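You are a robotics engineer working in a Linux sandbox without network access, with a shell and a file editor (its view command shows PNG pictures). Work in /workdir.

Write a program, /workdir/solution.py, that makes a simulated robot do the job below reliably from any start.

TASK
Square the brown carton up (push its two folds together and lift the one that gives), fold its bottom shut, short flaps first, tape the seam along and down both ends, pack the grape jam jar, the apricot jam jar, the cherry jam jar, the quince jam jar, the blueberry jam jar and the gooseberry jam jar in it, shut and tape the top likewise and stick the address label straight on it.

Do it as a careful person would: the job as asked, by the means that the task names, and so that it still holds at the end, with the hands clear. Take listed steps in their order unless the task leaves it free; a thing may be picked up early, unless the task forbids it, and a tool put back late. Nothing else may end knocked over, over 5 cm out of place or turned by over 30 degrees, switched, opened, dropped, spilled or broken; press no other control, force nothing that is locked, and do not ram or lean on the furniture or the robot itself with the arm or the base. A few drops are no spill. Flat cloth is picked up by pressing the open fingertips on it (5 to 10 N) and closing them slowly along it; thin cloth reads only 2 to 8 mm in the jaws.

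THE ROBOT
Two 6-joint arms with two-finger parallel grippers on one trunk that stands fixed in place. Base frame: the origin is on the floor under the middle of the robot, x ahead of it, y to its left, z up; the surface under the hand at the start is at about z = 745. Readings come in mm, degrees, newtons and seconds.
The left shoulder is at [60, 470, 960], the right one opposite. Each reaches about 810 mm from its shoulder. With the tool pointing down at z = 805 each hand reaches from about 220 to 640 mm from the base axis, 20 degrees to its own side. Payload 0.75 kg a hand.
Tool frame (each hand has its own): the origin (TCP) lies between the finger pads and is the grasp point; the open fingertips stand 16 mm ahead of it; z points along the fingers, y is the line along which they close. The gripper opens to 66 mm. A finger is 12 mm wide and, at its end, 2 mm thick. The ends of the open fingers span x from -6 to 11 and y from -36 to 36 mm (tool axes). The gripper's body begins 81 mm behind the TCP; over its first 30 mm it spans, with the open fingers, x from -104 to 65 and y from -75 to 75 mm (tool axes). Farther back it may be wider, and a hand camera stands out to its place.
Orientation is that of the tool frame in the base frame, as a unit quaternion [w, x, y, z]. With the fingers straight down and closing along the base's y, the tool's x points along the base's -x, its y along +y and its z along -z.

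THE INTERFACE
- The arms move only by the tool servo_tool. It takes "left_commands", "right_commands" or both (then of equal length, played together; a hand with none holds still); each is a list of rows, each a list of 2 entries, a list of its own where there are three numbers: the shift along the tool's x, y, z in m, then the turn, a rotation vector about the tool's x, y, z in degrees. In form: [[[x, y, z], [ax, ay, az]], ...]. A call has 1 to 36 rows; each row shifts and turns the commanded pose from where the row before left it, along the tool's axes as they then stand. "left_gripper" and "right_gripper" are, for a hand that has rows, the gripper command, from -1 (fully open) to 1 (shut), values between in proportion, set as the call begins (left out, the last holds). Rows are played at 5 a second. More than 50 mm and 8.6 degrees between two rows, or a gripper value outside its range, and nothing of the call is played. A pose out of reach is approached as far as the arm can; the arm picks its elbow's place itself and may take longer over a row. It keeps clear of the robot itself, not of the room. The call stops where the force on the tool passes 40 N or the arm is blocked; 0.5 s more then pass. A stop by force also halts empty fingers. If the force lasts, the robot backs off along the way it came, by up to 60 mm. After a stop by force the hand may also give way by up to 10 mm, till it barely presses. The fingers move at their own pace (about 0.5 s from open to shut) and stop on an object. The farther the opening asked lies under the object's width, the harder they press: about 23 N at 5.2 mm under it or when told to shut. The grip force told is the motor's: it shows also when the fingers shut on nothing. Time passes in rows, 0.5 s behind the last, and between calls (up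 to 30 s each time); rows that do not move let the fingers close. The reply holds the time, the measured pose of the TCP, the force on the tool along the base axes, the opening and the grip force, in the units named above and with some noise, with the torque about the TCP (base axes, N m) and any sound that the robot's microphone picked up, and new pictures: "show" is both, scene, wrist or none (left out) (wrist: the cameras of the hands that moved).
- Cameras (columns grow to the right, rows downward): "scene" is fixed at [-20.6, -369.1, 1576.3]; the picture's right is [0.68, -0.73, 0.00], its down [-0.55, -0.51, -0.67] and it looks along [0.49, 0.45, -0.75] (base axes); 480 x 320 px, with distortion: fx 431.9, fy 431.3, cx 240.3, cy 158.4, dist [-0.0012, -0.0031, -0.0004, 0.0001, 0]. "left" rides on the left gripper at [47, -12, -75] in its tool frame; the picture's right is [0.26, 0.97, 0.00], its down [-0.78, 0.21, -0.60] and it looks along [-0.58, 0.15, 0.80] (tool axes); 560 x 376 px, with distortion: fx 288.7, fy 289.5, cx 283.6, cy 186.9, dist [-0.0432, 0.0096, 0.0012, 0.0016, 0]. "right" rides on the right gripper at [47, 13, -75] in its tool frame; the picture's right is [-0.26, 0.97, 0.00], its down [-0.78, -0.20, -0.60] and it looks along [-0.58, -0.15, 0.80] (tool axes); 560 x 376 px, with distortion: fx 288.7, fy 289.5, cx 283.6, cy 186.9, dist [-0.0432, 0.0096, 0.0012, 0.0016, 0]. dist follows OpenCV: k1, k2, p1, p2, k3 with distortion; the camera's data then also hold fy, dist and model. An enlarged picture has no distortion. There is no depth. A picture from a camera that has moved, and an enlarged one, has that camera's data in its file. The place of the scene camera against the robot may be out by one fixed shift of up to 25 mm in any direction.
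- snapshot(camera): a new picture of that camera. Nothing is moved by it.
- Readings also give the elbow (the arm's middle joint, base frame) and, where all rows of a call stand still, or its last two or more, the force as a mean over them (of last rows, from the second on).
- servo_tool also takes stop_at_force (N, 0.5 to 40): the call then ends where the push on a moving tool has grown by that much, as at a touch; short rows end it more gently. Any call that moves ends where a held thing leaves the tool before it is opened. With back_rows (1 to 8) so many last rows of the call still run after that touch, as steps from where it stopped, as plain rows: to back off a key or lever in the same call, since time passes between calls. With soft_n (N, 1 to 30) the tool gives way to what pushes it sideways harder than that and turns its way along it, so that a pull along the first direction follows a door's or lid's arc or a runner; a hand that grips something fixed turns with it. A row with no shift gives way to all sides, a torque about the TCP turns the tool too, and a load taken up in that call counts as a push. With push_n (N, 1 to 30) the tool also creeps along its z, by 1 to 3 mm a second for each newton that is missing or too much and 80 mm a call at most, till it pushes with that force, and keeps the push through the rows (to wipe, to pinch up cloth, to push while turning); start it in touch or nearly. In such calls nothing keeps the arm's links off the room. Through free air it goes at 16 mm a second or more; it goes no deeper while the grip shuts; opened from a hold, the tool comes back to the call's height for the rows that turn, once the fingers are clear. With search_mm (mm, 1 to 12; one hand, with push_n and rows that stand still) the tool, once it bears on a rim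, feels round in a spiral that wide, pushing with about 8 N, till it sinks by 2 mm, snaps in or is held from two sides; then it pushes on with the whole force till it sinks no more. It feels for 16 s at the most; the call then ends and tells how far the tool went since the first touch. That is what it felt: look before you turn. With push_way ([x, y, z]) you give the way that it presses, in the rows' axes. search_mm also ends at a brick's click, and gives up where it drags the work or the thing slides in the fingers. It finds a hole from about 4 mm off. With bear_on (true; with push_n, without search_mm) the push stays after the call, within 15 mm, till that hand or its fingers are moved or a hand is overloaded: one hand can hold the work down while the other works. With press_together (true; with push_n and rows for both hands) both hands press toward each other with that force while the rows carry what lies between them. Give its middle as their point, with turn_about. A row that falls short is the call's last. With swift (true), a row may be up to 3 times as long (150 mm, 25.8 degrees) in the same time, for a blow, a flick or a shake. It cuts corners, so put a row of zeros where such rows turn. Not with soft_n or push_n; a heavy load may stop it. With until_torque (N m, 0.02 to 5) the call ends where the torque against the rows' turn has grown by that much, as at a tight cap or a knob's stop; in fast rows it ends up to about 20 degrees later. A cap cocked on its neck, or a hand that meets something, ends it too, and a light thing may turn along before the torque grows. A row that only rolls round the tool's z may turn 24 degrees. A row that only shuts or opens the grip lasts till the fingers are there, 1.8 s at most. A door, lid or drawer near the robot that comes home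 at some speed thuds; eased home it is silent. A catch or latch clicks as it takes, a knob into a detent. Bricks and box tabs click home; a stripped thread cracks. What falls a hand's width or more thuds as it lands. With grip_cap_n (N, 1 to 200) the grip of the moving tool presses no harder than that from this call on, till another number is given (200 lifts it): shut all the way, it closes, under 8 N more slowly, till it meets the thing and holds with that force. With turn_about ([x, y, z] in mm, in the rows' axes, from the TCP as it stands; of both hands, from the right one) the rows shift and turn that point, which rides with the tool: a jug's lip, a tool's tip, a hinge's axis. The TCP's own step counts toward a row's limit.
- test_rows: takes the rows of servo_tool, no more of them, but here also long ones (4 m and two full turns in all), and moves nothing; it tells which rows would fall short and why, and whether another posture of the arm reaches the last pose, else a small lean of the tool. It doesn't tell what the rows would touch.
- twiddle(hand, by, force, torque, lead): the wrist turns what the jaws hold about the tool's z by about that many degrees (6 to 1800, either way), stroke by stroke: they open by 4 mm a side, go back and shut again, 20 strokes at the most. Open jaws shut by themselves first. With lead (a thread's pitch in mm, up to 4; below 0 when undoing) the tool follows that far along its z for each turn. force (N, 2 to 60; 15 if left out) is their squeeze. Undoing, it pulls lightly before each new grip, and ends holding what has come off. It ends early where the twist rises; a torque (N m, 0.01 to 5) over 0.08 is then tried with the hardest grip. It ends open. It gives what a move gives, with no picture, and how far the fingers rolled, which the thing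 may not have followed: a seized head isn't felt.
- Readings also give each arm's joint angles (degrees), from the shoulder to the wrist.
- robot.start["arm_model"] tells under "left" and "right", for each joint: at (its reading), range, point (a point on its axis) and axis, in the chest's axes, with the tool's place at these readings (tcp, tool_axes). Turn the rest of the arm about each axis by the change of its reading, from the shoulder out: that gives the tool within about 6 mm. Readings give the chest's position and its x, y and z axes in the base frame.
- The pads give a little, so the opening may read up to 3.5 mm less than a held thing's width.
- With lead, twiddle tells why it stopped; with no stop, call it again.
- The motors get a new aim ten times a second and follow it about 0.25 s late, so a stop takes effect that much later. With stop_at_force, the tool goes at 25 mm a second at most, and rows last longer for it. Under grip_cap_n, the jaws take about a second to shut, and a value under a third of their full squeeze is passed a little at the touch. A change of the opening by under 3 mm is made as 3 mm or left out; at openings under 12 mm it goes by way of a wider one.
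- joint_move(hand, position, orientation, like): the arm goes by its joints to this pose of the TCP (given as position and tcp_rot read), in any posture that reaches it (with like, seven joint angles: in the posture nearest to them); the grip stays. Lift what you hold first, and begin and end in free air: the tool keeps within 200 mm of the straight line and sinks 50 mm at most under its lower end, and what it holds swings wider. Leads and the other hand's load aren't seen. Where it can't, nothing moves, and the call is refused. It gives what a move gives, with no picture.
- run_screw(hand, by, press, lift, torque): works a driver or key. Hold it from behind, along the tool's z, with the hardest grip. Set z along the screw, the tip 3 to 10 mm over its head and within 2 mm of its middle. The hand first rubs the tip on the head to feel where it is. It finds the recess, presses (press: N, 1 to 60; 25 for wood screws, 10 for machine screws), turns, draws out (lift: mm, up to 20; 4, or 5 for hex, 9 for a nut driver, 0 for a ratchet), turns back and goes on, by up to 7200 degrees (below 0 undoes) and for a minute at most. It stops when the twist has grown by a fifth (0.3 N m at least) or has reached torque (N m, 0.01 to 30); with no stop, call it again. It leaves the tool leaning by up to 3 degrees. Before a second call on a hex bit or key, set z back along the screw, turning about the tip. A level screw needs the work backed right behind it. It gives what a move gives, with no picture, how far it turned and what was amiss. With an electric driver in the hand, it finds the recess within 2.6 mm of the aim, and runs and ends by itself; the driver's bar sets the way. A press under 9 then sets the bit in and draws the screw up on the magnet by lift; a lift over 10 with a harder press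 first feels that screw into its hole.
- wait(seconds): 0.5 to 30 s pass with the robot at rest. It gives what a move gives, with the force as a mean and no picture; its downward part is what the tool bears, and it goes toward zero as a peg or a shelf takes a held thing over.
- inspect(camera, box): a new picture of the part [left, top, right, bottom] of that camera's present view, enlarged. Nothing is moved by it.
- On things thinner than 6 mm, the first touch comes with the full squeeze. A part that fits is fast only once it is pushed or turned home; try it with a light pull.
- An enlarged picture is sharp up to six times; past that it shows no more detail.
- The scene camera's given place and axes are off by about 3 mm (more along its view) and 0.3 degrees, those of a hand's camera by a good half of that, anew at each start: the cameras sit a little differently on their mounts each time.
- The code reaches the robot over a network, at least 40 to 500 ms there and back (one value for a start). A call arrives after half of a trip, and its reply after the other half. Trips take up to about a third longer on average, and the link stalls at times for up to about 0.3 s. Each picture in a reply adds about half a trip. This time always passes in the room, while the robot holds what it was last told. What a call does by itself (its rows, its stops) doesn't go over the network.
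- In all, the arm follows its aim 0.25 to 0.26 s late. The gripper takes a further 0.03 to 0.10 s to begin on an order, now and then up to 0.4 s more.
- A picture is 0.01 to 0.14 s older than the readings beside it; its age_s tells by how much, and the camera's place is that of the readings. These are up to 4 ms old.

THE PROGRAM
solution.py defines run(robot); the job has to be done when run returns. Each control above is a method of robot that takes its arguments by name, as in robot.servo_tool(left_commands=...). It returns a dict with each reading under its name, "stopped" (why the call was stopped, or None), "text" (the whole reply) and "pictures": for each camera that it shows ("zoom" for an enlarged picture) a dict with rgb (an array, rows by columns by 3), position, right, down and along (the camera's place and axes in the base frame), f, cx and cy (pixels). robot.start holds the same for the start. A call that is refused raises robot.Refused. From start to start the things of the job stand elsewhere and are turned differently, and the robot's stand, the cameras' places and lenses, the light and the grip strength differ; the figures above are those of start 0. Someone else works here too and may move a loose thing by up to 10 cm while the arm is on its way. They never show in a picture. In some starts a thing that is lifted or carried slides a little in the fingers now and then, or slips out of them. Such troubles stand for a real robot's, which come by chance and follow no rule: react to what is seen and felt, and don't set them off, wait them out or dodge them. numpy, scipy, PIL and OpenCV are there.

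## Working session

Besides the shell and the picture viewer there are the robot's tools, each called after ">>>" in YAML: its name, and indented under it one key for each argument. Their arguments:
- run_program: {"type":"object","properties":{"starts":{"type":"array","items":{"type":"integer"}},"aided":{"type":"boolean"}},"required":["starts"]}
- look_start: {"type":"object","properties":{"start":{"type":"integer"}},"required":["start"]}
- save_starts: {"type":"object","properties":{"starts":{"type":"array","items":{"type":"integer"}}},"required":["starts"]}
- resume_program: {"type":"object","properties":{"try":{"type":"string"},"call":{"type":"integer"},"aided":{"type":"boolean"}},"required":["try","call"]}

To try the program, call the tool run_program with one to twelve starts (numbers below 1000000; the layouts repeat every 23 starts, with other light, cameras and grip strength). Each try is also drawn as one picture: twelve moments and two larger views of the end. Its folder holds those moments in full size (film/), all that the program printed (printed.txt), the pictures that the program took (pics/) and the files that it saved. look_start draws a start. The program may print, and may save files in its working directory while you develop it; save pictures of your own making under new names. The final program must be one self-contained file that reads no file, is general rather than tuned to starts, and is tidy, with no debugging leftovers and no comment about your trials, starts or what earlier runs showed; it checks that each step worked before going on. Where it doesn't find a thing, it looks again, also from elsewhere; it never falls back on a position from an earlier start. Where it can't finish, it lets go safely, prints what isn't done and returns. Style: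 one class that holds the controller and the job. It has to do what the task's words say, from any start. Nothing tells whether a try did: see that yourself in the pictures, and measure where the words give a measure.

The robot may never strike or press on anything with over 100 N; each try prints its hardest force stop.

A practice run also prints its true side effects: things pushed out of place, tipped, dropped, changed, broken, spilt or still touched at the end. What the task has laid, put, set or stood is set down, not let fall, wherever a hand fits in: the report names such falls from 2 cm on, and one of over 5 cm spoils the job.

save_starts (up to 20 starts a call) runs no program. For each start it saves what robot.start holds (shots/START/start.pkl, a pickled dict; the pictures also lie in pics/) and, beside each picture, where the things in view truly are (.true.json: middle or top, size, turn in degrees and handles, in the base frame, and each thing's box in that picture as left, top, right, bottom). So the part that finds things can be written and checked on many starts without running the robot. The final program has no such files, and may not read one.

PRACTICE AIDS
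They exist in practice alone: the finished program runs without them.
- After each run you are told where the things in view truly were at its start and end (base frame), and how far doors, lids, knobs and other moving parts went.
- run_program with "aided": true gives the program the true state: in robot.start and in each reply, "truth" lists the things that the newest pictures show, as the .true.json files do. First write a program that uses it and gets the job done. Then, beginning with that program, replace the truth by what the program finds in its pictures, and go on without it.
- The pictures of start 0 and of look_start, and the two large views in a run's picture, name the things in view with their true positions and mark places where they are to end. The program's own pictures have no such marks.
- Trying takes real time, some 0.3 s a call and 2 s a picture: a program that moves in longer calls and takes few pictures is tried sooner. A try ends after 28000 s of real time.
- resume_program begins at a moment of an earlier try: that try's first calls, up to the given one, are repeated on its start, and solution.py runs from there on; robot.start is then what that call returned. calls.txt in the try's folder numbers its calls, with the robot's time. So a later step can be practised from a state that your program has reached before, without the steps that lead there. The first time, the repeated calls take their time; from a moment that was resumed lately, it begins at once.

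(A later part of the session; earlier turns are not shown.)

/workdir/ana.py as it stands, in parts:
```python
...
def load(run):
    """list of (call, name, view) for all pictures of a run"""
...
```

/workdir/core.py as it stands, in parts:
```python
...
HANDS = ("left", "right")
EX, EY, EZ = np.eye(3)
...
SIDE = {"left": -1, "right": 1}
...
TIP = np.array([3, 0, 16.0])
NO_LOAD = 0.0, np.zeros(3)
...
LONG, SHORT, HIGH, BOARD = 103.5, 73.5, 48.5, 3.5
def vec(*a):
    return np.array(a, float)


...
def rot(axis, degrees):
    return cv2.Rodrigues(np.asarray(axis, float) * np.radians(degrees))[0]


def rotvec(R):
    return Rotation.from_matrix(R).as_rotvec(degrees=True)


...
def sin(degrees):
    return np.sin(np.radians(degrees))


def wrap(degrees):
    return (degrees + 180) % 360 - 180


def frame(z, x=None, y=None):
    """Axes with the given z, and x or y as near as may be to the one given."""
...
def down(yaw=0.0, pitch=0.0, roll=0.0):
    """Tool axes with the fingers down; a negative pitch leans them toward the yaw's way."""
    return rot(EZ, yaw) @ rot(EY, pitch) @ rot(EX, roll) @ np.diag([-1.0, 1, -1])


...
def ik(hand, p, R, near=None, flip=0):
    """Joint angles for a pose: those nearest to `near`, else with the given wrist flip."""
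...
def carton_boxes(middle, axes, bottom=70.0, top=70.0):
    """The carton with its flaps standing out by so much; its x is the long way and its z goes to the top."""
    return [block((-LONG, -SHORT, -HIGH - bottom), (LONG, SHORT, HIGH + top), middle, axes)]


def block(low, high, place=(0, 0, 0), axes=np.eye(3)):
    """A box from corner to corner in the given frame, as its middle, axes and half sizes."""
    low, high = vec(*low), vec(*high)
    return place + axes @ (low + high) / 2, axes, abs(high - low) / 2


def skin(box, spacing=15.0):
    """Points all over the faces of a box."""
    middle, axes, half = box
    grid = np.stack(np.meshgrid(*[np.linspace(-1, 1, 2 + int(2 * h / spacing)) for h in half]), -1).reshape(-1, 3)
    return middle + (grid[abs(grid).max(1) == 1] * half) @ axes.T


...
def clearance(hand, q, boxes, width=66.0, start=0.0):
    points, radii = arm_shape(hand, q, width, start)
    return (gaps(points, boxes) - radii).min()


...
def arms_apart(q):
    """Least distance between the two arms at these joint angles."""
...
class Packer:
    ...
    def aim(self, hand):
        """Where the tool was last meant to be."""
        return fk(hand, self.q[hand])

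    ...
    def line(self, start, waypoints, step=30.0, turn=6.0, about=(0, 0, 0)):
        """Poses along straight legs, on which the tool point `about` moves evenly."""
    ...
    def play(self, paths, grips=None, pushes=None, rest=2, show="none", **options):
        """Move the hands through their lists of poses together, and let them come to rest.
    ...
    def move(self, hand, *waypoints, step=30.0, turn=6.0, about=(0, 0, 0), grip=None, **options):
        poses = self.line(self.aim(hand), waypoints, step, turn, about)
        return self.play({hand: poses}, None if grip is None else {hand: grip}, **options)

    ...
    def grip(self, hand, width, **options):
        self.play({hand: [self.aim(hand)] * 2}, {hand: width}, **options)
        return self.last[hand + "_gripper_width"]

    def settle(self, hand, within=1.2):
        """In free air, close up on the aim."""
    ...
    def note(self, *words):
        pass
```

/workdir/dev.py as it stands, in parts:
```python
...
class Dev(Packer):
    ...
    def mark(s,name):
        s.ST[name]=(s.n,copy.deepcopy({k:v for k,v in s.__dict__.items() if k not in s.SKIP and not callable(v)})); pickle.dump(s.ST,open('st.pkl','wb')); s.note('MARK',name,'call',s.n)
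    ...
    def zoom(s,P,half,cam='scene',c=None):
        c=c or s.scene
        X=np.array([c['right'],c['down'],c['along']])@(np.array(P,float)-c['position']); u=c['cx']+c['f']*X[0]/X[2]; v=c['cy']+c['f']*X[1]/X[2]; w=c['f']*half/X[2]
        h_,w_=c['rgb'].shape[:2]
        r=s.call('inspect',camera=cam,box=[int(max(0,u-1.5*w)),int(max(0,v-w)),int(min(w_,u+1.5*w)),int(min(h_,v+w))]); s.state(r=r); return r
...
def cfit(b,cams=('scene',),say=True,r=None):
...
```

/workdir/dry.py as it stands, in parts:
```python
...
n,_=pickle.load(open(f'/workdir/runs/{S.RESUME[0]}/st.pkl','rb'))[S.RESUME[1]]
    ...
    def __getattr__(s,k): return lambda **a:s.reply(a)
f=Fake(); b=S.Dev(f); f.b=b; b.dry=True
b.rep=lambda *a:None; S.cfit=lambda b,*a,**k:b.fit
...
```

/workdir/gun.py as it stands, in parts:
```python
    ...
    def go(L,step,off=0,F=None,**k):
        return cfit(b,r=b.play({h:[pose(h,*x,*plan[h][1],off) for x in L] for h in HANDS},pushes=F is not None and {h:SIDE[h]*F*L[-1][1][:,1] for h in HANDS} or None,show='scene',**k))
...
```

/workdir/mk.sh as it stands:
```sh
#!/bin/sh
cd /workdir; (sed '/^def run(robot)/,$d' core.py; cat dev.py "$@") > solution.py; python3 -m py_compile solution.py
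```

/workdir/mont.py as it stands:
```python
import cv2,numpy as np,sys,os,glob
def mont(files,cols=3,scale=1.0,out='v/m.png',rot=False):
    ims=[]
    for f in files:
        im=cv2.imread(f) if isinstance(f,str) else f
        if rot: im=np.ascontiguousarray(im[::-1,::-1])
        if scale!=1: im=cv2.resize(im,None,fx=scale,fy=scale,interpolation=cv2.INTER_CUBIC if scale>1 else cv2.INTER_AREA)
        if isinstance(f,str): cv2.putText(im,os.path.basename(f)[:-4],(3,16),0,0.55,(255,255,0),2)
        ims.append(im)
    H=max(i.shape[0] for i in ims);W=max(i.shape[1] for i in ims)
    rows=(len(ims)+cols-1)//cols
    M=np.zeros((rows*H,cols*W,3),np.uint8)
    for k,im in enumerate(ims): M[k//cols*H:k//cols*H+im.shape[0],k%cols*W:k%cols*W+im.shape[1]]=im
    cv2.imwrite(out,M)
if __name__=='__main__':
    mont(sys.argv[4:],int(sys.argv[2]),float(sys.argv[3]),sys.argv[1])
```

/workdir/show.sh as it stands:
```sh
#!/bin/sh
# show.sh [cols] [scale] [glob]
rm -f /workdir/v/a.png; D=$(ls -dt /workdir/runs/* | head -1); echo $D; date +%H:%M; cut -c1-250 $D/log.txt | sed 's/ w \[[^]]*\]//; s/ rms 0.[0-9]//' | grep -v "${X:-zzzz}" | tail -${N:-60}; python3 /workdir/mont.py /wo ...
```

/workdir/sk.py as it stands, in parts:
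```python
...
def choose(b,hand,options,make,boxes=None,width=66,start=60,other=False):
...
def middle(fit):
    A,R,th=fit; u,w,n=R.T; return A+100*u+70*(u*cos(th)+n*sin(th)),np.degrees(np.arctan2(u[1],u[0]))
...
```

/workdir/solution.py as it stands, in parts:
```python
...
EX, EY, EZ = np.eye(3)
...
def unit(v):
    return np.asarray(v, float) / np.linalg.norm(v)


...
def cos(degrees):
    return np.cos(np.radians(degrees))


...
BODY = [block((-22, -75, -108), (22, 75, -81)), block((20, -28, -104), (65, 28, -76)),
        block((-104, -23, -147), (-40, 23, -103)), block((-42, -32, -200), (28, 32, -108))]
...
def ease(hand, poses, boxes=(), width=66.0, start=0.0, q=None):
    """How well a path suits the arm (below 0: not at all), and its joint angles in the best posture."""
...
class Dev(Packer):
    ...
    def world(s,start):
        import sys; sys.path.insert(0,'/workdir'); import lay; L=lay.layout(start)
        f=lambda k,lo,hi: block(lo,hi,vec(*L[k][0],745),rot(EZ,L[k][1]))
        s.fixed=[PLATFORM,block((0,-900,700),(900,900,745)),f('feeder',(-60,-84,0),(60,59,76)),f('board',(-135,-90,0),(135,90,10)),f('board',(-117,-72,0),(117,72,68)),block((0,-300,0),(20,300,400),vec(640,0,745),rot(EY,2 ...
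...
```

>>> resume_program:
  try: "079_start4"
  call: 216
  aided: true

```text
start 4: the program ran to its end; ended at 518 s after 26 calls; force stops 0; side effects: none; picture: runs/084_start4/film.png
truly, at the start (base frame, mm): grape jam jar middle [544.0, 383.0, 783.0], turned 126.0 degrees; brown carton inside top [317.0, -5.0, 818.0], turned 0.0 degrees; apricot jam jar middle [503.0, 463.0, 783.0], turned 104.0 degrees; cherry jam jar middle [467.0, 342.0, 783.0], turned 138.0 degrees; quince jam jar middle [425.0, 422.0, 783.0], turned 113.0 degrees; blueberry jam jar middle [389.0, 301.0, 783.0], turned 118.0 degrees; gooseberry jam jar middle [347.0, 381.0, 783.0], turned 130.0 degrees; address label middle [443.0, -176.0, 820.0], turned -87.0 degrees; brown carton left wall middle [286.0, 37.0, 753.0], turned to 2.0 degrees (shut 90.0, open 0.0); brown carton left bottom flap middle [287.0, -43.0, 753.0], turned to 0.0 degrees (shut 90.0, open 0.0); brown carton left top flap middle [286.0, 116.0, 753.0], turned to 0.0 degrees (shut 90.0, open 0.0); brown carton front bottom flap middle [317.0, -47.0, 747.0], turned to 0.0 degrees (shut 90.0, open 0.0); brown carton front top flap middle [316.0, 121.0, 747.0], turned to 0.0 degrees (shut 90.0, open 0.0); brown carton back wall middle [456.0, 38.0, 756.0], turned to 178.0 degrees (shut 90.0, open 0.0); brown carton back bottom flap middle [457.0, -46.0, 756.0], turned to 0.0 degrees (shut 90.0, open 0.0); brown carton back top flap middle [456.0, 121.0, 756.0], turned to 0.0 degrees (shut 90.0, open 0.0)
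truly, at the end (base frame, mm): brown carton middle [373.0, 55.0, 890.0], turned -60.0 degrees; grape jam jar middle [544.0, 383.0, 783.0], turned 126.0 degrees; brown carton inside top [409.0, 76.0, 819.0], turned -60.0 degrees; apricot jam jar middle [503.0, 463.0, 783.0], turned 104.0 degrees; cherry jam jar middle [467.0, 342.0, 783.0], turned 138.0 degrees; quince jam jar middle [425.0, 422.0, 783.0], turned 113.0 degrees; blueberry jam jar middle [389.0, 301.0, 783.0], turned 118.0 degrees; gooseberry jam jar middle [347.0, 381.0, 783.0], turned 130.0 degrees; address label middle [443.0, -176.0, 820.0], turned -87.0 degrees; brown carton left wall middle [320.0, 146.0, 819.0], turned to 92.6 degrees (shut 90.0, open 0.0); brown carton right wall middle [422.0, -30.0, 818.0], turned to 92.6 degrees (shut 90.0, open 0.0); brown carton right bottom flap middle [443.0, 23.0, 820.0], turned to 89.9 degrees (shut 90.0, open 0.0); brown carton left bottom flap middle [376.0, 137.0, 817.0], turned to 89.9 degrees (shut 90.0, open 0.0); brown carton front bottom flap middle [414.0, 79.0, 855.0], turned to 90.2 degrees (shut 90.0, open 0.0); brown carton front top flap middle [300.0, 13.0, 890.0], turned to 1.2 degrees (shut 90.0, open 0.0); brown carton left top flap middle [250.0, 106.0, 819.0], turned to -1.2 degrees (shut 90.0, open 0.0)
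truly, parts that move: brown carton left wall turns from 90 (shut) to 0 (open) degrees: 2 at the start, 2 to 92.6 on the way, 92.6 at the end; brown carton left bottom flap turns from 90 (shut) to 0 (open) degrees: 0 at the start, 0 to 90 on the way, 89.9 at the end; brown carton left top flap turns from 90 (shut) to 0 (open) degrees: 0 at the start, -1.2 to 0 on the way, -1.2 at the end; brown carton front bottom flap turns from 90 (shut) to 0 (open) degrees: 0 at the start, 0 to 90.2 on the way, 90.2 at the end; brown carton front top flap turns from 90 (shut) to 0 (open) degrees: 0 at the start, 0 to 1.2 on the way, 1.2 at the end; brown carton back wall turns from 90 (shut) to 0 (open) degrees: 178 at the start, 87.4 to 178 on the way, 87.4 at the end; brown carton back bottom flap turns from 90 (shut) to 0 (open) degrees: 0 at the start, 0 to 90.3 on the way, 90.2 at the end; brown carton back top flap turns from 90 (shut) to 0 (open) degrees: 0 at the start, 0 to 0 on the way, 0 at the end
```

```bash
cd /workdir && ./show.sh 2 1
```

```text
/workdir/runs/084_start4
14:46
   FIT A [214.7  28.9 863.7] u [-29.1   0. ] th 92.5 kb=90 fb=90 lb=90 rb=90 
choose left 12.0 (30, 1)
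choose right 12.0 (30, -1)
218 swing t478 |l [237 179 1038] e[-1.6 -1.1 -4.5] r1 F[-1 0 -4] w66
219 swing t480 |l [213 30 1033] e[0 2.5 2.1] r0 F[0 10 -2] w66
220 swing t482 |l [213 26 969] e[0.1 -1.5 8.1] r1 F[0 -1 3] w66
221 swing t483 |r [444 -92 1034] e[-0.2 0.6 -9.1] r1 F[1 0 -4] w55
222 swing t484 |r [390 -63 971] e[2.8 -0.1 8.4] r1 F[1 0 2] w55
223 play t487 |l [220 25 921] e[0.8 0.5 0.5] r0 F[1 -2 -1] w66 |r [380 -60 925] e[-0.3 -0.6 1.8] r0 F[-3 -1 0] w66
   phi 0 C err [-0. -0.  4.] {}
225 play t490 |l [227 21 923] e[1 0.5 2.3] r0 F[-5 2 1] w66 |r [370 -52 923] e[-3.5 3.4 0.4] r0 F[8 0 -1] w66
   phi 0 C err [-6.  5.  4.] {}
MARK a call 226
227 play t493 |l [227 22 944] e[1 1.2 -1.5] r0 F[-4 3 -3] w66 |r [370 -52 947] e[-3.4 3.3 -1.2] r1 F[7 1 -1] w66
   phi 12 C err [-6.  5.  2.] {}
229 play t497 |l [273 89 977] e[-1.3 -0.8 -1.4] r0 F[-3 2 -2] w66 |r [358 -48 978] e[-3.5 3.4 -2.2] r0 F[9 4 0] w66
   phi 38 C err [-7.  4.  0.] {}
231 play t501 |l [291 100 981] e[-0.4 0.6 -1.3] r0 F[-6 6 -2] w66 |r [374 -37 982] e[-6 4.3 1.9] r1 F[0 -6 -1] w66
   phi 44 C err [-7.  4. -0.] {}
233 play t504 |l [313 110 970] e[1.6 -0.7 1.6] r0 F[1 1 2] w66 |r [396 -28 968] e[-3.4 2.4 0.1] r1 F[-2 -8 -2] w66
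   phi 45 C err [-5.  3.  1.] {}
235 play t508 |l [330 122 942] e[-0.5 -0.1 1.4] r0 F[0 0 2] w66 |r [414 -16 943] e[-4.2 2.5 1.9] r1 F[-4 -10 -2] w66
   phi 67 C err [-3.  6. 11.] {}
237 play t511 |l [348 133 902] e[-2 -0.6 1.2] r0 F[-3 4 0] w66 |r [434 -6 899] e[-3.9 1.4 -2.4] r1 F[3 -3 0] w66
   phi 87 C err [-1.  6.  9.] {}
239 play t514 |l [348 135 902] e[0.1 -1.3 1.4] r1 F[1 -2 0] w66 |r [442 -13 899] e[1.7 -1.5 -2.5] r0 F[6 6 -2] w66
   phi 90 C err [2. 9. 3.] {}
241 play t517 |l [336 148 949] e[0.7 0 0.7] r0 F[2 -3 0] w66 |r [443 -28 949] e[0.1 -0.3 -1.4] r0 F[0 1 -1] w66
   phi 90 C err [  2.   9. -47.] {}
MARK b call 242
```

```bash
cd /workdir
cat > e41.py <<'E'
RESUME=('084_start4','b')
def job(b):
    A,R,th=cfit(b); M,yaw=middle(b.fit); M=M-3.5*EZ; u,w,n=R.T
    K0=np.c_[u,np.cross(w,u),w]; K1=rot(EZ,-30); K1=K1*[np.sign(K1[:,0]@u),np.sign(K1[:,0]@u),1]; M1=vec(345,40,745+52-3.5)
    up=np.sign(K0[2,1]); walls=[block((-LONG,s*70,-52),(LONG,s*SHORT,118.5),M,K0) for s in(1,-1)]+[block((s*100,-SHORT,-52),(s*LONG,SHORT,116),M,K0) for s in(1,-1)]
    b.extra=carton_boxes(M,K0,3,70); pts=skin(carton_boxes(np.zeros(3),np.eye(3),3,70)[0],999)
    b.go('left',(vec(380,330,1050),down(0)))
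    turn=rotvec(K1@K0.T); S=[]
    for t in np.linspace(0,1,13):
        K=rot(EZ,t*wrap(-30-yaw))@rot(u,90*t*np.sign(np.cross(w,EZ)@u))@K0; m=M+(M1-M)*t; m[2]=745-3.5-(pts@K.T)[:,2].min()+8*sin(180*t)**.5; S.append((m,K))
    def path(a,pitch,cam):
        Rt=frame(rot(EY,a)@-EZ,y=cam*EY); pt=vec(0,up*71.75,48.5+34)-3*Rt[:,0]
        R0=K0@Rt; R0=rot(np.cross(EZ,R0[:,2]),pitch)@R0; p0=M+K0@pt
        return [(p0-75*R0[:,2],R0),(p0,R0)]+[(m+K@pt,K@Rt) for m,K in S[2:]]+[(M1+K1@pt+70*EZ,K1@Rt)]
    opts=[(a,p,c) for p in (0,10,20) for a in (0,-15,15,-30,30,-40,40) for c in (1,-1)]
    o=choose(b,'right',[o for o in opts if (q:=ik('right',*path(*o)[1])) is not None and clearance('right',q,walls,40)>3],path)
    P=path(*o); b.go('right',*P); b.move('right',P[1],step=15,grip=40); b.note(b.grip('right',0)); cfit(b)
    for k in (2,5,8): cfit(b,r=b.move('right',*P[k:k+3],step=15,show='scene'))
    cfit(b,r=b.move('right',*P[11:13],step=8,show='scene'))
    b.grip('right',30); cfit(b,r=b.move('right',P[-1],show='scene')); b.zoom(M1+40*EZ,150); b.extra=carton_boxes(M1,K1,3,70); b.mark('a')
E
./mk.sh sk.py gun.py e41.py && python3 dry.py
```

```text
         ~~~~~^^^
  File "/workdir/solution.py", line 894, in job
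RuntimeError: the right hand can't reach its place

choose right -999.0 (0, 0, 1) ; 
```

```bash
cd /workdir && cat > t6.py <<'E'
from solution import *
import lay
class B: pass
b=B(); Dev.world(b,4)
pts=skin(carton_boxes(np.zeros(3),np.eye(3),3,70)[0],999)
for yaw,M in ((-60,(371,58)),(-90,(380,40)),(-75,(380,40)),(-40,(345,40))):
  u=rot(EZ,yaw)@EX; v=np.cross(EZ,u); w=-v; M=vec(*M,745+73.5); K0=np.c_[u,np.cross(w,u),w]; up=np.sign(K0[2,1]); M1=vec(345,40,745+52)
  walls=[block((-LONG,s*70,-52),(LONG,s*SHORT,118.5),M,K0) for s in(1,-1)]+[block((s*100,-SHORT,-52),(s*LONG,SHORT,116),M,K0) for s in(1,-1)]
  for hand,y1 in (('left',-30),('right',-120),('right',-210)):
    S=[]
    for t in np.linspace(0,1,13):
        K=rot(EZ,t*(y1-yaw))@rot(u,90*t*np.sign(np.cross(w,EZ)@u))@K0; m=M+(M1-M)*t; m[2]=745-(pts@K.T)[:,2].min()+8*sin(180*t)**.5; S.append((m,K))
    out=[]
    for a,pitch,cam in itertools.product((0,-15,15,-30,30,-40,40),(0,12,24),(1,-1)):
        Rt=frame(rot(EY,a)@-EZ,y=cam*EY); pt=vec(0,up*71.75,48.5+34)-3*Rt[:,0]
        R0=K0@Rt; R0=rot(unit(np.cross(EZ,R0[:,2])),pitch)@R0; p0=M+K0@pt
        P=[(p0-75*R0[:,2],R0),(p0,R0)]+[(m+K@pt,K@Rt) for m,K in S[2:]]+[(M1+K@pt+50*EZ,K@Rt)]
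        val,Q=ease(hand,P,b.fixed,40,60)
        if val>-5: out.append((round(min(val,clearance(hand,Q[1],walls,40)+6)),a,pitch,cam))
    print(yaw,hand,y1,sorted(out)[::-1][:6])
E
python3 t6.py 2>&1 | tail -14
```

```text
-60 left -30 [(10, 0, 24, 1), (9, 0, 24, -1), (8, -30, 24, 1), (8, -30, 24, -1), (7, -15, 24, 1), (7, -15, 24, -1)]
-60 right -120 [(13, 15, 24, -1), (2, 30, 24, -1), (0, 15, 12, -1)]
-60 right -210 [(17, 40, 12, 1), (10, 30, 24, 1), (10, 30, 24, -1), (7, 40, 12, -1), (5, 40, 24, 1), (5, 40, 24, -1)]
-90 left -30 [(10, -30, 24, -1), (8, -30, 24, 1), (7, 0, 24, 1), (7, 0, 24, -1), (6, -15, 24, 1), (6, -15, 24, -1)]
-90 right -120 [(8, 30, 24, -1), (6, 15, 24, -1), (5, 40, 24, -1), (-3, 40, 12, -1)]
-90 right -210 [(5, 40, 24, 1), (5, 40, 24, -1), (0, 40, 12, 1), (-3, 40, 12, -1)]
-75 left -30 [(8, 0, 24, 1), (8, -15, 24, 1), (8, -15, 24, -1), (8, -30, 24, -1), (7, 0, 24, -1), (7, -30, 24, 1)]
-75 right -120 [(10, 30, 24, -1), (9, 15, 24, -1), (5, 40, 24, -1), (0, 40, 12, -1), (0, 30, 12, -1)]
-75 right -210 [(10, 30, 24, 1), (10, 30, 24, -1), (5, 40, 24, 1), (5, 40, 24, -1), (0, 40, 12, 1), (0, 40, 12, -1)]
-40 left -30 [(6, -30, 24, 1), (6, -30, 24, -1), (5, -40, 24, 1), (5, -40, 24, -1)]
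-40 right -120 []
-40 right -210 [(19, 40, 0, 1), (19, 30, 12, 1), (17, 40, 12, 1), (17, 30, 0, 1), (14, 30, 0, -1), (11, 30, 12, -1)]
```

```bash
cd /workdir && cat > e41.py <<'E'
RESUME=('084_start4','b')
def job(b):
    A,R,th=cfit(b); M,yaw=middle(b.fit); M=M-3.5*EZ; u,w,n=R.T; hand='left'; y1=-30
    K0=np.c_[u,np.cross(w,u),w]; M1=vec(345,40,745+52-3.5)
    up=np.sign(K0[2,1]); walls=[block((-LONG,s*70,-52),(LONG,s*SHORT,118.5),M,K0) for s in(1,-1)]+[block((s*100,-SHORT,-52),(s*LONG,SHORT,116),M,K0) for s in(1,-1)]
    b.extra=carton_boxes(M,K0,3,70); pts=skin(carton_boxes(np.zeros(3),np.eye(3),3,70)[0],999)
    b.go('right',(vec(330,-330,1050),down(0))); S=[]
    for t in np.linspace(0,1,13):
        K=rot(EZ,t*(y1-yaw))@rot(u,90*t*np.sign(np.cross(w,EZ)@u))@K0; m=M+(M1-M)*t; m[2]=745-3.5-(pts@K.T)[:,2].min()+8*abs(sin(180*t))**.5; S.append((m,K))
    def path(a,pitch,cam):
        Rt=frame(rot(EY,a)@-EZ,y=cam*EY); pt=vec(0,up*71.75,48.5+34)-3*Rt[:,0]
        R0=rot(u,pitch*np.sign(np.cross(w,EZ)@u))@K0@Rt; p0=M+K0@pt+6*EZ
        return [(p0-75*R0[:,2],R0),(p0,R0)]+[(m+K@pt,K@Rt) for m,K in S[3:]]+[(M1+K@pt+70*EZ,K@Rt)]
    opts=[(a,p,c) for p in (22,30) for a in (-30,30,-15,15,0) for c in (1,-1)]
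    opts.sort(key=lambda o:SIDE[hand]*round(path(*o)[0][0][1]/20))
    o=choose(b,hand,[o for o in opts if (q:=ik(hand,*path(*o)[1])) is not None and clearance(hand,q,walls,50)>-3],path)
    P=path(*o); b.note(P[0][0],P[1][0]); b.go(hand,*P); b.move(hand,P[1],step=15,grip=50); b.note(b.grip(hand,0)); cfit(b)
    for k in (2,5,8): cfit(b,r=b.move(hand,*P[k:k+3],step=15,show='scene'))
    cfit(b,r=b.move(hand,P[-2],step=4,show='scene'))
    b.grip(hand,30); cfit(b,r=b.move(hand,P[-1],show='scene')); b.zoom(M1+40*EZ,150); b.extra=carton_boxes(M1,K,3,70); b.mark('a')
E
./mk.sh sk.py gun.py e41.py && python3 dry.py
```

```text
dry ok
choose left 11.9 (-15, 30, 1) ; [236.5  -1.4 928.9] [300.5  13.4 892.7] ; 0.0 ; 
```

>>> resume_program:
  try: "084_start4"
  call: 242
  aided: true

```text
start 4: the program ran to its end; ended at 549 s after 14 calls; force stops 0; side effects: none; picture: runs/085_start4/film.png
truly, at the start (base frame, mm): grape jam jar middle [544.0, 383.0, 783.0], turned 126.0 degrees; brown carton inside top [317.0, -5.0, 818.0], turned 0.0 degrees; apricot jam jar middle [503.0, 463.0, 783.0], turned 104.0 degrees; cherry jam jar middle [467.0, 342.0, 783.0], turned 138.0 degrees; quince jam jar middle [425.0, 422.0, 783.0], turned 113.0 degrees; blueberry jam jar middle [389.0, 301.0, 783.0], turned 118.0 degrees; gooseberry jam jar middle [347.0, 381.0, 783.0], turned 130.0 degrees; address label middle [443.0, -176.0, 820.0], turned -87.0 degrees; brown carton left wall middle [286.0, 37.0, 753.0], turned to 2.0 degrees (shut 90.0, open 0.0); brown carton left bottom flap middle [287.0, -43.0, 753.0], turned to 0.0 degrees (shut 90.0, open 0.0); brown carton left top flap middle [286.0, 116.0, 753.0], turned to 0.0 degrees (shut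 90.0, open 0.0); brown carton front bottom flap middle [317.0, -47.0, 747.0], turned to 0.0 degrees (shut 90.0, open 0.0); brown carton front top flap middle [316.0, 121.0, 747.0], turned to 0.0 degrees (shut 90.0, open 0.0); brown carton back wall middle [456.0, 38.0, 756.0], turned to 178.0 degrees (shut 90.0, open 0.0); brown carton back bottom flap middle [457.0, -46.0, 756.0], turned to 0.0 degrees (shut 90.0, open 0.0); brown carton back top flap middle [456.0, 121.0, 756.0], turned to 0.0 degrees (shut 90.0, open 0.0)
truly, at the end (base frame, mm): brown carton middle [383.0, 97.0, 795.0], turned -30.0 degrees; grape jam jar middle [544.0, 383.0, 783.0], turned 126.0 degrees; apricot jam jar middle [503.0, 463.0, 783.0], turned 104.0 degrees; cherry jam jar middle [467.0, 342.0, 783.0], turned 138.0 degrees; blueberry jam jar middle [389.0, 301.0, 783.0], turned 118.0 degrees; gooseberry jam jar middle [347.0, 381.0, 783.0], turned 130.0 degrees; address label middle [443.0, -176.0, 820.0], turned -87.0 degrees; brown carton front top flap middle [384.0, 99.0, 879.0], turned to -3.6 degrees (shut 90.0, open 0.0); brown carton left top flap middle [255.0, 88.0, 875.0], turned to -1.2 degrees (shut 90.0, open 0.0); brown carton right top flap middle [431.0, -15.0, 875.0], turned to 0.6 degrees (shut 90.0, open 0.0); brown carton back top flap middle [305.0, -23.0, 879.0], turned to 1.2 degrees (shut 90.0, open 0.0); brown carton left wall middle [256.0, 88.0, 795.0], turned to 92.6 degrees (shut 90.0, open 0.0); brown carton right wall middle [432.0, -15.0, 795.0], turned to 92.6 degrees (shut 90.0, open 0.0); brown carton front bottom flap middle [365.0, 66.0, 747.0], turned to 90.1 degrees (shut 90.0, open 0.0); brown carton back wall middle [305.0, -24.0, 795.0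], turned to 87.4 degrees (shut 90.0, open 0.0); brown carton left bottom flap middle [286.0, 69.0, 751.0], turned to 89.8 degrees (shut 90.0, open 0.0)
truly, parts that move: brown carton left wall turns from 90 (shut) to 0 (open) degrees: 2 at the start, 2 to 92.6 on the way, 92.6 at the end; brown carton left bottom flap turns from 90 (shut) to 0 (open) degrees: 0 at the start, 0 to 90 on the way, 89.8 at the end; brown carton left top flap turns from 90 (shut) to 0 (open) degrees: 0 at the start, -1.2 to 0 on the way, -1.2 at the end; brown carton front bottom flap turns from 90 (shut) to 0 (open) degrees: 0 at the start, 0 to 90.2 on the way, 90.1 at the end; brown carton front top flap turns from 90 (shut) to 0 (open) degrees: 0 at the start, -21.8 to 1.6 on the way, -3.6 at the end; brown carton back wall turns from 90 (shut) to 0 (open) degrees: 178 at the start, 87.4 to 178 on the way, 87.4 at the end; brown carton back bottom flap turns from 90 (shut) to 0 (open) degrees: 0 at the start, 0 to 90.3 on the way, 90.2 at the end; brown carton back top flap turns from 90 (shut) to 0 (open) degrees: 0 at the start, 0 to 1.2 on the way, 1.2 at the end
```

```bash
cd /workdir && ./show.sh 2 1
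```

```text
/workdir/runs/085_start4
14:51
   FIT A [322.5 141.5 888.7] u [-59.9  -0.1] th 92.6 fb=90 ft=1 lb=90 lt=-1 rb=90 
244 swing t520 |r [333 -326 1050] e[2.5 3.6 -0.2] r1 F[7 5 2] w66
choose left 11.9 (-15, 30, 1)
[236.5  -1.4 928.9] [300.5  13.4 892.7]
245 swing t523 |l [237 0 1003] e[0.6 1.6 4.2] r1 F[1 12 0] w66
246 swing t524 |l [238 -3 939] e[1.5 -1.2 10 ] r1 F[2 -1 3] w66
247 play t527 |l [301 12 895] e[0.9 -1.3 2 ] r1 F[0 -4 -1] w50
248 play t529 |l [304 13 905] e[3.8 -0.5 12.4] r2 F[-1 -1 6] w4
3.6
   FIT A [328.4 145.8 888.4] u [-58.9   0. ] th 92.6 kt=1 fb=90 ft=-22 lt=-1 rb=90 
250 play t533 |l [347 32 946] e[1.2 -1.3 -0.5] r0 F[3 -9 -1] w2
   FIT A [332.3 159.1 895.3] u [-47.   -0.5] th 92.7 kt=1 fb=90 ft=-7 lt=-1 rb=90 
251 play t536 |l [379 64 953] e[9.5 4.7 14.5] r2 F[-3 9 6] w2
   FIT A [335.6 172.9 879.2] u [-40.   -0.1] th 92.6 kt=1 fb=90 ft=-11 lb=90 lt=-1 rb=90 
252 play t539 |l [386 92 902] e[3.6 1 3.5] r1 F[-1 2 -1] w2
   FIT A [299.3 149.9 808.3] u [-31.4  -0.7] th 92.7 kt=1 fb=90 ft=2 lb=90 lt=-1 rb=90 
253 play t542 |l [388 98 889] e[4.2 -2.1 12.6] r1 F[-4 6 9] w2
   FIT A [296.1 146.4 795. ] u [-30.6  -0. ] th 92.6 kt=1 fb=90 lb=90 lt=-1 rb=90 
254 play t546 |l [387 98 890] e[3.5 -2.8 12.9] r1 F[-2 1 0] w30
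255 play t548 |l [385 101 946] e[1.5 0.7 -0.7] r0 F[2 -2 -1] w30
   FIT A [295.7 145.8 795.1] u [-30.3  -0. ] th 92.6 kt=1 fb=90 ft=-4 lb=90 lt=-1 
   STATE  carton:[383, 97, 795] y-30.0 t90 ktf=1.2 fbf=90.1 ftf=-3.6 lbf=89.8 ltf=-1.2 lw=92.6 rtf=0.6 rw=92.6
MARK a call 256
```

```bash
cd /workdir
cat > t7.py <<'E'
from solution import *
walls=[block((-LONG,s*70,0),(LONG,s*SHORT,168.5)) for s in(1,-1)]+[block((s*100,-SHORT,0),(s*LONG,SHORT,165.5)) for s in(1,-1)]
body=np.concatenate([skin(x,7) for x in BODY])
def fs(w): 
    t=np.linspace(0,85,18); x, inner, outer = np.minimum(6 + 0.33 * t, 30), 0.09 * t, np.minimum(2 + 0.42 * t, 24)
    return np.concatenate([np.c_[TIP[0] + a * x, b * (w / 2 + y), TIP[2] - t] for a in (-1, 1) for b in (-1, 1) for y in (inner, outer)])
F=fs(58)
def cyl(P,c,top): 
    r=np.linalg.norm(P[:,:2]-c,axis=1)-25; z=P[:,2]-top
    return (np.hypot(np.maximum(r,0),np.maximum(z,0))+np.minimum(np.maximum(r,z),0)).min()
for slot,others in (((62,32),[(62,-32),(-62,32),(-62,-32)]),((65,33),[(65,-33),(-65,32),(-65,-32)]),((0,32),[(65,33),(65,-33),(-65,33),(-65,-33),(0,-32)])):
  out=[]
  top=64.5-4*(slot[0]==0)
  for yaw in range(0,360,10):
    for lean in range(0,46,5):
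        R=down(yaw,-lean)
        for cam in (1,-1):
            Rr=R@rot(EZ,90-90*cam); p=vec(*slot,top-10)-Rr@vec(3,0,11)
            B=p+body@Rr.T; f=p+F@Rr.T
            # vertical descent: only what lies under the rim counts
            def g(P): 
                P=P[P[:,2]<172]; return np.minimum(100-abs(P[:,0]),70-abs(P[:,1])).min() if len(P) else 99
            gj=min(cyl(np.r_[B,f],vec(*c),64.5) for c in others)
            out.append((round(min(g(B),g(f),gj+3),1),yaw,lean,cam,round(g(B)),round(g(f)),round(gj)))
  print(slot,sorted(out)[::-1][:8])
E
python3 t7.py 2>&1 | tail -14
```

```text
(62, 32) [(np.float64(-4.3), 40, 30, 1, -4, 0, 0), (np.float64(-4.4), 50, 30, 1, -4, 0, 2), (np.float64(-8.3), 30, 35, -1, -8, -3, -4), (np.float64(-8.5), 30, 40, 1, -8, -1, -5), (np.float64(-9.0), 50, 25, 1, -9, -3, 3), (np.float64(-9.0), 40, 25, 1, -9, -3, 0), (np.float64(-9.3), 40, 35, 1, -9, 3, -2), (np.float64(-10.4), 50, 35, 1, -10, 3, 1)]
(65, 33) [(np.float64(-4.8), 40, 30, 1, -5, -1, 0), (np.float64(-6.8), 50, 30, 1, -7, -3, 3), (np.float64(-8.0), 30, 40, 1, -8, -2, -4), (np.float64(-8.3), 40, 35, 1, -8, 2, -2), (np.float64(-9.3), 30, 35, -1, -9, -4, -2), (np.float64(-9.4), 50, 35, 1, -9, 0, 1), (np.float64(-9.8), 30, 40, -1, -10, -2, -4), (np.float64(-10.0), 40, 25, 1, -10, -4, 2)]
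(0, 32) [(np.float64(6.6), 90, 15, 1, 12, 27, 4), (np.float64(6.6), 90, 10, 1, 9, 21, 4), (np.float64(4.4), 90, 20, 1, 4, 31, 3), (np.float64(3.4), 100, 15, 1, 9, 18, 0), (np.float64(3.4), 80, 15, 1, 9, 18, 0), (np.float64(3.2), 100, 10, 1, 6, 12, 0), (np.float64(3.2), 80, 10, 1, 6, 12, 0), (np.float64(1.6), 110, 10, 1, 3, 4, -1)]
```

```bash
cd /workdir && cat > t7.py <<'E'
from solution import *
body=np.concatenate([skin(x,7) for x in BODY])
def fs(w): 
    t=np.linspace(0,85,18); x, inner, outer = np.minimum(6 + 0.33 * t, 30), 0.09 * t, np.minimum(2 + 0.42 * t, 24)
    return np.concatenate([np.c_[TIP[0] + a * x, b * (w / 2 + y), TIP[2] - t] for a in (-1, 1) for b in (-1, 1) for y in (inner, outer)])
F=fs(56)
def cyl(P,c,top): 
    r=np.linalg.norm(P[:,:2]-c,axis=1)-25; z=P[:,2]-top
    return (np.hypot(np.maximum(r,0),np.maximum(z,0))+np.minimum(np.maximum(r,z),0)).min()
for As,Al in ((25,25),(25,0),(45,0),(45,45),(55,0)):
 def g(P):
    o=[99]
    for k,half,h,a in((0,100,95,As),(1,70,99,Al)):
        Q=P[P[:,2]<h+71*cos(a)+4]
        if len(Q): o.append((half+np.maximum(Q[:,2]-h,0)*np.tan(np.radians(a))-abs(Q[:,k])).min())
    return min(o)
 for slot,others in (((64,32),[(64,-32),(-64,32),(-64,-32)]),((0,32),[(64,32),(64,-32),(-64,32),(-64,-32),(0,-32)])):
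  out=[]
  top=64.5-4*(slot[0]==0)
  for yaw in range(0,360,10):
    for lean in range(0,41,5):
        R=down(yaw,-lean)
        for cam in (1,-1):
            Rr=R@rot(EZ,90-90*cam); p=vec(*slot,top-11)-Rr@vec(3,0,11)
            B=p+body@Rr.T; f=p+F@Rr.T
            gj=min(cyl(np.r_[B,f],vec(*c),64.5) for c in others)
            out.append((round(min(g(B),g(f),gj)),yaw,lean,cam,round(g(B)),round(g(f)),round(gj)))
  print(As,Al,slot,sorted(out)[::-1][:5])
E
python3 t7.py 2>&1 | tail -14
```

```text
25 25 (64, 32) [(1, 50, 30, 1, 9, 1, 2), (0, 50, 35, 1, 1, 3, 0), (-1, 40, 30, 1, 16, 2, -1), (-1, 40, 25, 1, 14, -1, 1), (-2, 50, 25, 1, 13, -2, 3)]
25 25 (0, 32) [(4, 90, 20, 1, 19, 31, 4), (3, 90, 25, 1, 11, 30, 3), (3, 90, 15, 1, 28, 28, 3), (3, 90, 10, 1, 38, 24, 3), (3, 90, 5, 1, 37, 19, 3)]
25 0 (64, 32) [(-2, 50, 25, 1, 2, -2, 3), (-4, 50, 30, 1, -4, 1, 2), (-4, 50, 20, 1, -4, -4, 5), (-4, 40, 30, 1, -4, 1, -1), (-6, 60, 25, 1, -3, -6, 7)]
25 0 (0, 32) [(4, 90, 20, 1, 4, 31, 4), (3, 90, 15, 1, 12, 27, 3), (0, 100, 15, 1, 9, 18, 0), (0, 80, 15, 1, 9, 18, 0), (-1, 100, 20, 1, 1, 23, -1)]
45 0 (64, 32) [(-2, 50, 25, 1, 2, -2, 3), (-4, 50, 30, 1, -4, 1, 2), (-4, 50, 20, 1, -4, -4, 5), (-4, 40, 30, 1, -4, 1, -1), (-6, 60, 25, 1, -3, -6, 7)]
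45 0 (0, 32) [(4, 90, 20, 1, 4, 31, 4), (3, 90, 15, 1, 12, 27, 3), (0, 100, 15, 1, 9, 18, 0), (0, 80, 15, 1, 9, 18, 0), (-1, 100, 20, 1, 1, 23, -1)]
45 45 (64, 32) [(1, 50, 30, 1, 10, 1, 2), (0, 50, 35, 1, 2, 3, 0), (-1, 40, 30, 1, 18, 2, -1), (-1, 40, 25, 1, 28, -1, 1), (-1, 40, 25, -1, 4, -1, 1)]
45 45 (0, 32) [(4, 270, 0, 1, 14, 14, 4), (4, 270, 0, -1, 56, 14, 4), (4, 90, 20, 1, 25, 31, 4), (4, 90, 0, 1, 56, 14, 4), (4, 90, 0, -1, 14, 14, 4)]
55 0 (64, 32) [(-2, 50, 25, 1, 2, -2, 3), (-4, 50, 30, 1, -4, 1, 2), (-4, 50, 20, 1, -4, -4, 5), (-4, 40, 30, 1, -4, 1, -1), (-6, 60, 25, 1, -3, -6, 7)]
55 0 (0, 32) [(4, 90, 20, 1, 4, 31, 4), (3, 90, 15, 1, 12, 27, 3), (0, 100, 15, 1, 9, 18, 0), (0, 80, 15, 1, 9, 18, 0), (-1, 100, 20, 1, 1, 23, -1)]
```

```bash
cd /workdir && cat > t7.py <<'E'
from solution import *
body=np.concatenate([skin(x,7) for x in BODY])
def fs(w): 
    t=np.linspace(0,85,18); x, inner, outer = np.minimum(6 + 0.33 * t, 30), 0.09 * t, np.minimum(2 + 0.42 * t, 24)
    return np.concatenate([np.c_[TIP[0] + a * x, b * (w / 2 + y), TIP[2] - t] for a in (-1, 0,1) for b in (-1, 1) for y in (inner, outer)])
F=fs(55)
def cyl(P,c,top): 
    r=np.linalg.norm(P[:,:2]-c,axis=1)-25; z=P[:,2]-top
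    return (np.hypot(np.maximum(r,0),np.maximum(z,0))+np.minimum(np.maximum(r,z),0)).min()
As=Al=25
def g(P):
    o=[99]
    for k,half,h,a in((0,100,95,As),(1,70,99,Al)):
        Q=P[P[:,2]<h+71*cos(a)+4]
        if len(Q): o.append((half+np.maximum(Q[:,2]-h,0)*np.tan(np.radians(a))-abs(Q[:,k])).min())
    return min(o)
for U,V in ((58,29),(60,30),(58,32),(62,30)):
 for slot,others in (((U,V),[(U,-V)]),((0,V),[(U,V),(U,-V),(-U,V),(-U,-V),(0,-V)])):
  out=[]
  top=64.5-4*(slot[0]==0)
  for yaw in range(0,360,10):
    for lean in range(0,41,5):
        R=down(yaw,-lean)
        for cam in (1,-1):
            Rr=R@rot(EZ,90-90*cam); p=vec(*slot,top-11)-Rr@vec(3,0,11)
            B=p+body@Rr.T; f=p+F@Rr.T
            gj=min(cyl(np.r_[B,f],vec(*c),64.5) for c in others)
            out.append((round(min(g(B),g(f),gj)),yaw,lean,cam,round(g(B)),round(g(f)),round(gj)))
  out.sort(reverse=True)
  print(slot,[o for o in out if o[3]==1][:4],[o for o in out if o[3]==-1][:3])
E
python3 t7.py 2>&1 | tail -14; cat lay.py | head -14; python3 -c "
import json
for t in json.load(open('/workdir/shots/4/pics/000_scene.true.json'))[:40]:
    if 'jar' in t['name'] or 'label' in t['name'] or 'feeder' in t['name']: print(t)
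" | cut -c1-250 | head -4
```

```text
(58, 29) [(2, 50, 20, 1, 15, 3, 2), (1, 60, 25, 1, 8, 1, 4), (1, 50, 25, 1, 13, 5, 1), (0, 50, 15, 1, 9, 0, 3)] [(0, 50, 15, -1, 0, 0, 3), (-1, 40, 20, -1, 3, 0, -1), (-2, 40, 15, -1, 10, -2, 0)]
(0, 29) [(-2, 130, 10, 1, 7, -2, -2), (-2, 90, 25, 1, 8, 33, -2), (-2, 50, 10, 1, 7, -2, -2), (-3, 130, 15, 1, 14, 1, -3)] [(-2, 130, 10, -1, 9, -2, -2), (-2, 50, 10, -1, 9, -2, -2), (-3, 130, 15, -1, -2, 1, -3)]
(60, 30) [(1, 50, 25, 1, 14, 3, 1), (1, 50, 20, 1, 13, 1, 3), (0, 60, 30, 1, 0, 0, 3), (-1, 60, 25, 1, 8, -1, 5)] [(-1, 40, 20, -1, 4, -1, -1), (-2, 50, 15, -1, 1, -2, 5), (-3, 40, 15, -1, 9, -3, 0)]
(0, 30) [(-1, 130, 15, 1, 13, 0, -1), (-1, 90, 25, 1, 9, 32, -1), (-1, 90, 20, 1, 17, 33, -1), (-1, 90, 15, 1, 26, 30, -1)] [(-1, 130, 15, -1, -1, 0, -1), (-1, 90, 5, -1, 6, 21, -1), (-1, 50, 15, -1, -1, 0, -1)]
(58, 32) [(3, 50, 25, 1, 16, 5, 3), (2, 60, 30, 1, 2, 2, 5), (2, 50, 30, 1, 9, 7, 2), (2, 50, 20, 1, 15, 2, 5)] [(-1, 50, 15, -1, 3, -1, 7), (-3, 40, 25, -1, -3, 0, 1), (-3, 40, 20, -1, 6, -3, 2)]
(0, 32) [(-2, 90, 30, 1, 0, 30, -2), (-2, 90, 25, 1, 11, 30, -2), (-3, 140, 25, 1, 12, -1, -3), (-3, 130, 15, 1, 11, -2, -3)] [(-3, 130, 15, -1, 1, -2, -3), (-3, 120, 10, -1, 3, 0, -3), (-3, 90, 10, -1, -3, 24, -3)]
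(62, 30) [(1, 50, 25, 1, 14, 1, 1), (-1, 50, 30, 1, 7, 3, -1), (-1, 50, 20, 1, 11, -1, 3), (-1, 40, 20, 1, 11, -1, -1)] [(-1, 40, 20, -1, 4, -1, -1), (-3, 40, 15, -1, 9, -3, 0), (-3, 30, 25, -1, 7, -3, -3)]
(0, 30) [(0, 130, 15, 1, 13, 0, 1), (0, 90, 25, 1, 9, 32, 0), (0, 90, 20, 1, 17, 33, 0), (0, 90, 10, 1, 36, 26, 0)] [(0, 90, 5, -1, 6, 21, 0), (-1, 130, 15, -1, -1, 0, 1), (-1, 110, 5, -1, -1, 5, -1)]
import json,glob,numpy as np,cv2
from core import rot,EZ
def rect(c,yaw,a,b): return np.array([c[:2]+rot(EZ,yaw)[:2,:2]@[i*a/2,j*b/2] for i,j in((1,1),(-1,1),(-1,-1),(1,-1))])
def layout(s):
    T={}
    for f in glob.glob(f'/workdir/shots/{s}/pics/*.true.json'):
        for t in json.load(open(f))['things']: T[t['name']]=t
    l=T['address label']; i=T['brown carton inside']
    J=np.array([T[n+' jam jar']['centre'][:2] for n in 'grape apricot cherry quince blueberry gooseberry'.split() if n+' jam jar' in T])
    u=np.linalg.svd(J-J.mean(0))[2][0]; by=np.degrees(np.arctan2(u[1],u[0]))
    Rl=rot(EZ,l['yaw'])[:2,:2]; Ri=rot(EZ,i['yaw'])[:2,:2]
    return dict(J=J,board=(J.mean(0),by),feeder=(np.array(l['centre'][:2])+Rl@[0,26],l['yaw']),label=(np.array(l['centre'][:2]),l['yaw']),flat=(np.array(i['top'][:2])+Ri@[70,42],i['yaw']))
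if __name__=='__main__':
    im=np.full((4*290,6*270,3),255,np.uint8)Traceback (most recent call last):
  File "<string>", line 3, in <module>
    for t in json.load(open('/workdir/shots/4/pics/000_scene.true.json'))[:40]:
             ~~~~~~~~~~~~~~~~~~~~~~~~~~~~~~~~~~~~~~~~~~~~~~~~~~~~~~~~~~~~^^^^^
KeyError: slice(None, 40, None)
```

```bash
cd /workdir && cat >> sk.py <<'E'
def upright(b):
    cfit(b); M,yaw=middle(b.fit); M=M-3.5*EZ; u=rot(EZ,yaw)@EX
    if u[0]<0: u=-u
    return M,u,np.cross(EZ,u)
def pinch_flap(M,i,long,a,back,al,lean,cam,r=32):
    """jaws on the flap that folds along i, at angle a"""
    e=np.cross(i,EZ); H=M-(70 if long else 100)*i+(48.5 if long else 44.5)*EZ; R=frame(e*sin(lean)-EZ*cos(lean),y=cam*i)
    p=-1.75*i+al*e+r*EZ-R@TIP-back*R[:,2]; T=rot(e,-a); return H+T@p,T@R
E
cat > e42.py <<'E'
RESUME=('085_start4','a')
def job(b):
    M,u,v=upright(b); I={'left':u,'right':-u}
    f=lambda h,a,back,*o:pinch_flap(M,I[h],0,a,back,0,*o,r=45)
    o={h:choose(b,h,[(l,c) for l in (0,15,-15,30,-30) for c in (1,-1)],lambda *o:[f(h,a,k,*o) for a,k in((0,60),(0,0),(-25,0),(-55,0),(-30,50))]) for h in HANDS}
    for h in HANDS: b.go(h,f(h,0,60,*o[h]),f(h,-55,0,*o[h]))
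    def go(L,step=12,grip=None,F=None): return cfit(b,r=b.play({h:b.line(b.aim(h),[f(h,*a,*o[h]) for a in L],step) for h in HANDS},None if grip is None else {h:grip for h in HANDS},None if F is None else {h:-F*EZ for h in HANDS},show='scene'))
    b.note(arms_apart(b.q)); go([(0,0)],grip=40); go([(0,0)]*3,grip=0); b.note(arms_apart(b.q))
    go([(-a,0) for a in range(5,56,5)],F=3); go([(-a,0) for a in range(50,29,-5)],F=0); go([(-30,0)]*2,grip=30); go([(-30,50)])
    b.extra=carton_boxes(M,np.c_[u,v,EZ],3,70); b.go('right',(vec(330,-330,1050),down(0))); b.mark('a')
    b.go('left',(vec(400,380,1000),down(-20))); b.grip('left',66,show='wrist'); b.note([t for n,t in b.T.items() if 'jar' in n][0])
    J=sorted([vec(*t['centre'][:2],812-3.5) for n,t in b.T.items() if 'jar' in n],key=lambda p:p[1]); b.note(len(J))
    for k,(su,sv) in enumerate([(1,-1),(-1,-1),(1,1),(-1,1),(0,-1),(0,1)]):
        M,u,v=upright(b); R1=rot(u,10*sv)@rot(v,-11*su)@frame(-EZ,x=-sv*v)
        at=lambda top,R,d=14:(top-d*EZ-R@TIP,R)
        S=M+62*su*u+31*sv*v; S[2]=745-3.5+64.5-4*(su==0)
        P=J[k]; rest=[block((-25,-25,-57),(25,25,0),p) for p in J[k+1:]]
        def path(a):
            R0=rot(EZ,a)@R1; return [at(P+40*EZ,R0),at(P,R0),at(P+170*EZ,R0),at(S+170*EZ,R1),at(S,R1)]
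        a=max(range(-90,91,10),key=lambda a:min(ease('left',path(a))[0],10)+min(clearance('left',q,rest),8)-abs(a)*.01 if (q:=ik('left',*path(a)[1])) is not None else -999)
        L=path(a); b.note('turn',a,ease('left',L)[0]); b.go('left',*L); b.move('left',L[0],grip=66); b.settle('left'); b.move('left',L[1],step=8); b.note(b.grip('left',0))
        b.load['left']=(0.15,vec(0,0,30)); b.move('left',L[2],L[3],at(S+110*EZ,R1)); b.settle('left')
        r=b.move('left',at(S+15*EZ,R1),step=12,show='wrist'); b.note([(n[:4],((vec(*t['centre'])-M)@np.c_[u,v,EZ]).round(),t['tilt']) for t in r.get('truth',[]) if 'jar' in (n:=t['name'])])
        b.move('left',at(S-2*EZ,R1),step=4); b.load['left']=NO_LOAD; b.grip('left',58); r=b.move('left',at(S+150*EZ,R1),step=15,show='wrist')
        b.note([(n[:4],((vec(*t['centre'])-M)@np.c_[u,v,EZ]).round(),t['tilt']) for t in r.get('truth',[]) if 'jar' in (n:=t['name']) and t['centre'][1]<200]); b.mark('j%d'%k)
    upright(b)
E
./mk.sh sk.py gun.py e42.py && sed -i 's/^f=Fake(); b=S.Dev(f); f.b=b; b.dry=True/f=Fake(); b=S.Dev(f); f.b=b; b.dry=True/' dry.py && python3 dry.py
```

```text
dry ok
.,   -8.]), 0), ('blue', array([-95., 251.,  -8.]), 0), ('goos', array([-171.,  299.,   -8.]), 0)] ; [] ; turn 50 48.06126874955409 ; 0.0 ; [('grap', array([ -2., 400.,  -8.]), 0), ('apri', array([-78., 448.,  -8.]), 0), ('cher', array([-48., 326.,  -8.]), 0), ('quin', array([-125.,  374.,   -8.]), 0), ('blue', array([-95., 251.,  -8.]), 0), ('goos', array([-171.,  299.,   -8.]), 0)] ; [] ; turn 0 25.557834336192073 ; 0.0 ; [('grap', array([ -2., 400.,  -8.]), 0), ('apri', array([-78., 448.,  -8.]), 0), ('cher', array([-48., 326.,  -8.]), 0), ('quin', array([-125.,  374.,   -8.]), 0), ('blue', array([-95., 251.,  -8.]), 0), ('goos', array([-171.,  299.,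   -8.]), 0)] ; [] ; turn 30 38.55100685716971 ; 0.0 ; [('grap', array([ -2., 400.,  -8.]), 0), ('apri', array([-78., 448.,  -8.]), 0), ('cher', array([-48., 326.,  -8.]), 0), ('quin', array([-125.,  374.,   -8.]), 0), ('blue', array([-95., 251.,  -8.]), 0), ('goos', array([-171.,  299.,   -8.]), 0)] ; [] ; turn 0 41.42430685973585 ; 0.0 ; [('grap', array([ -2., 400.,  -8.]), 0), ('apri', array([-78., 448.,  -8.]), 0), ('cher', array([-48., 326.,  -8.]), 0), ('quin', array([-125.,  374.,   -8.]), 0), ('blue', array([-95., 251.,  -8.]), 0), ('goos', array([-171.,  299.,   -8.]), 0)] ; [] ; turn 0 40.24054999655354 ; 0.0 ; [('grap', array([ -2., 400.,  -8.]), 0), ('apri', array([-78., 448.,  -8.]), 0), ('cher', array([-48., 326.,  -8.]), 0), ('quin', array([-125.,  374.,   -8.]), 0), ('blue', array([-95., 251.,  -8.]), 0), ('goos', array([-171.,  299.,   -8.]), 0)] ; [] ; 
```

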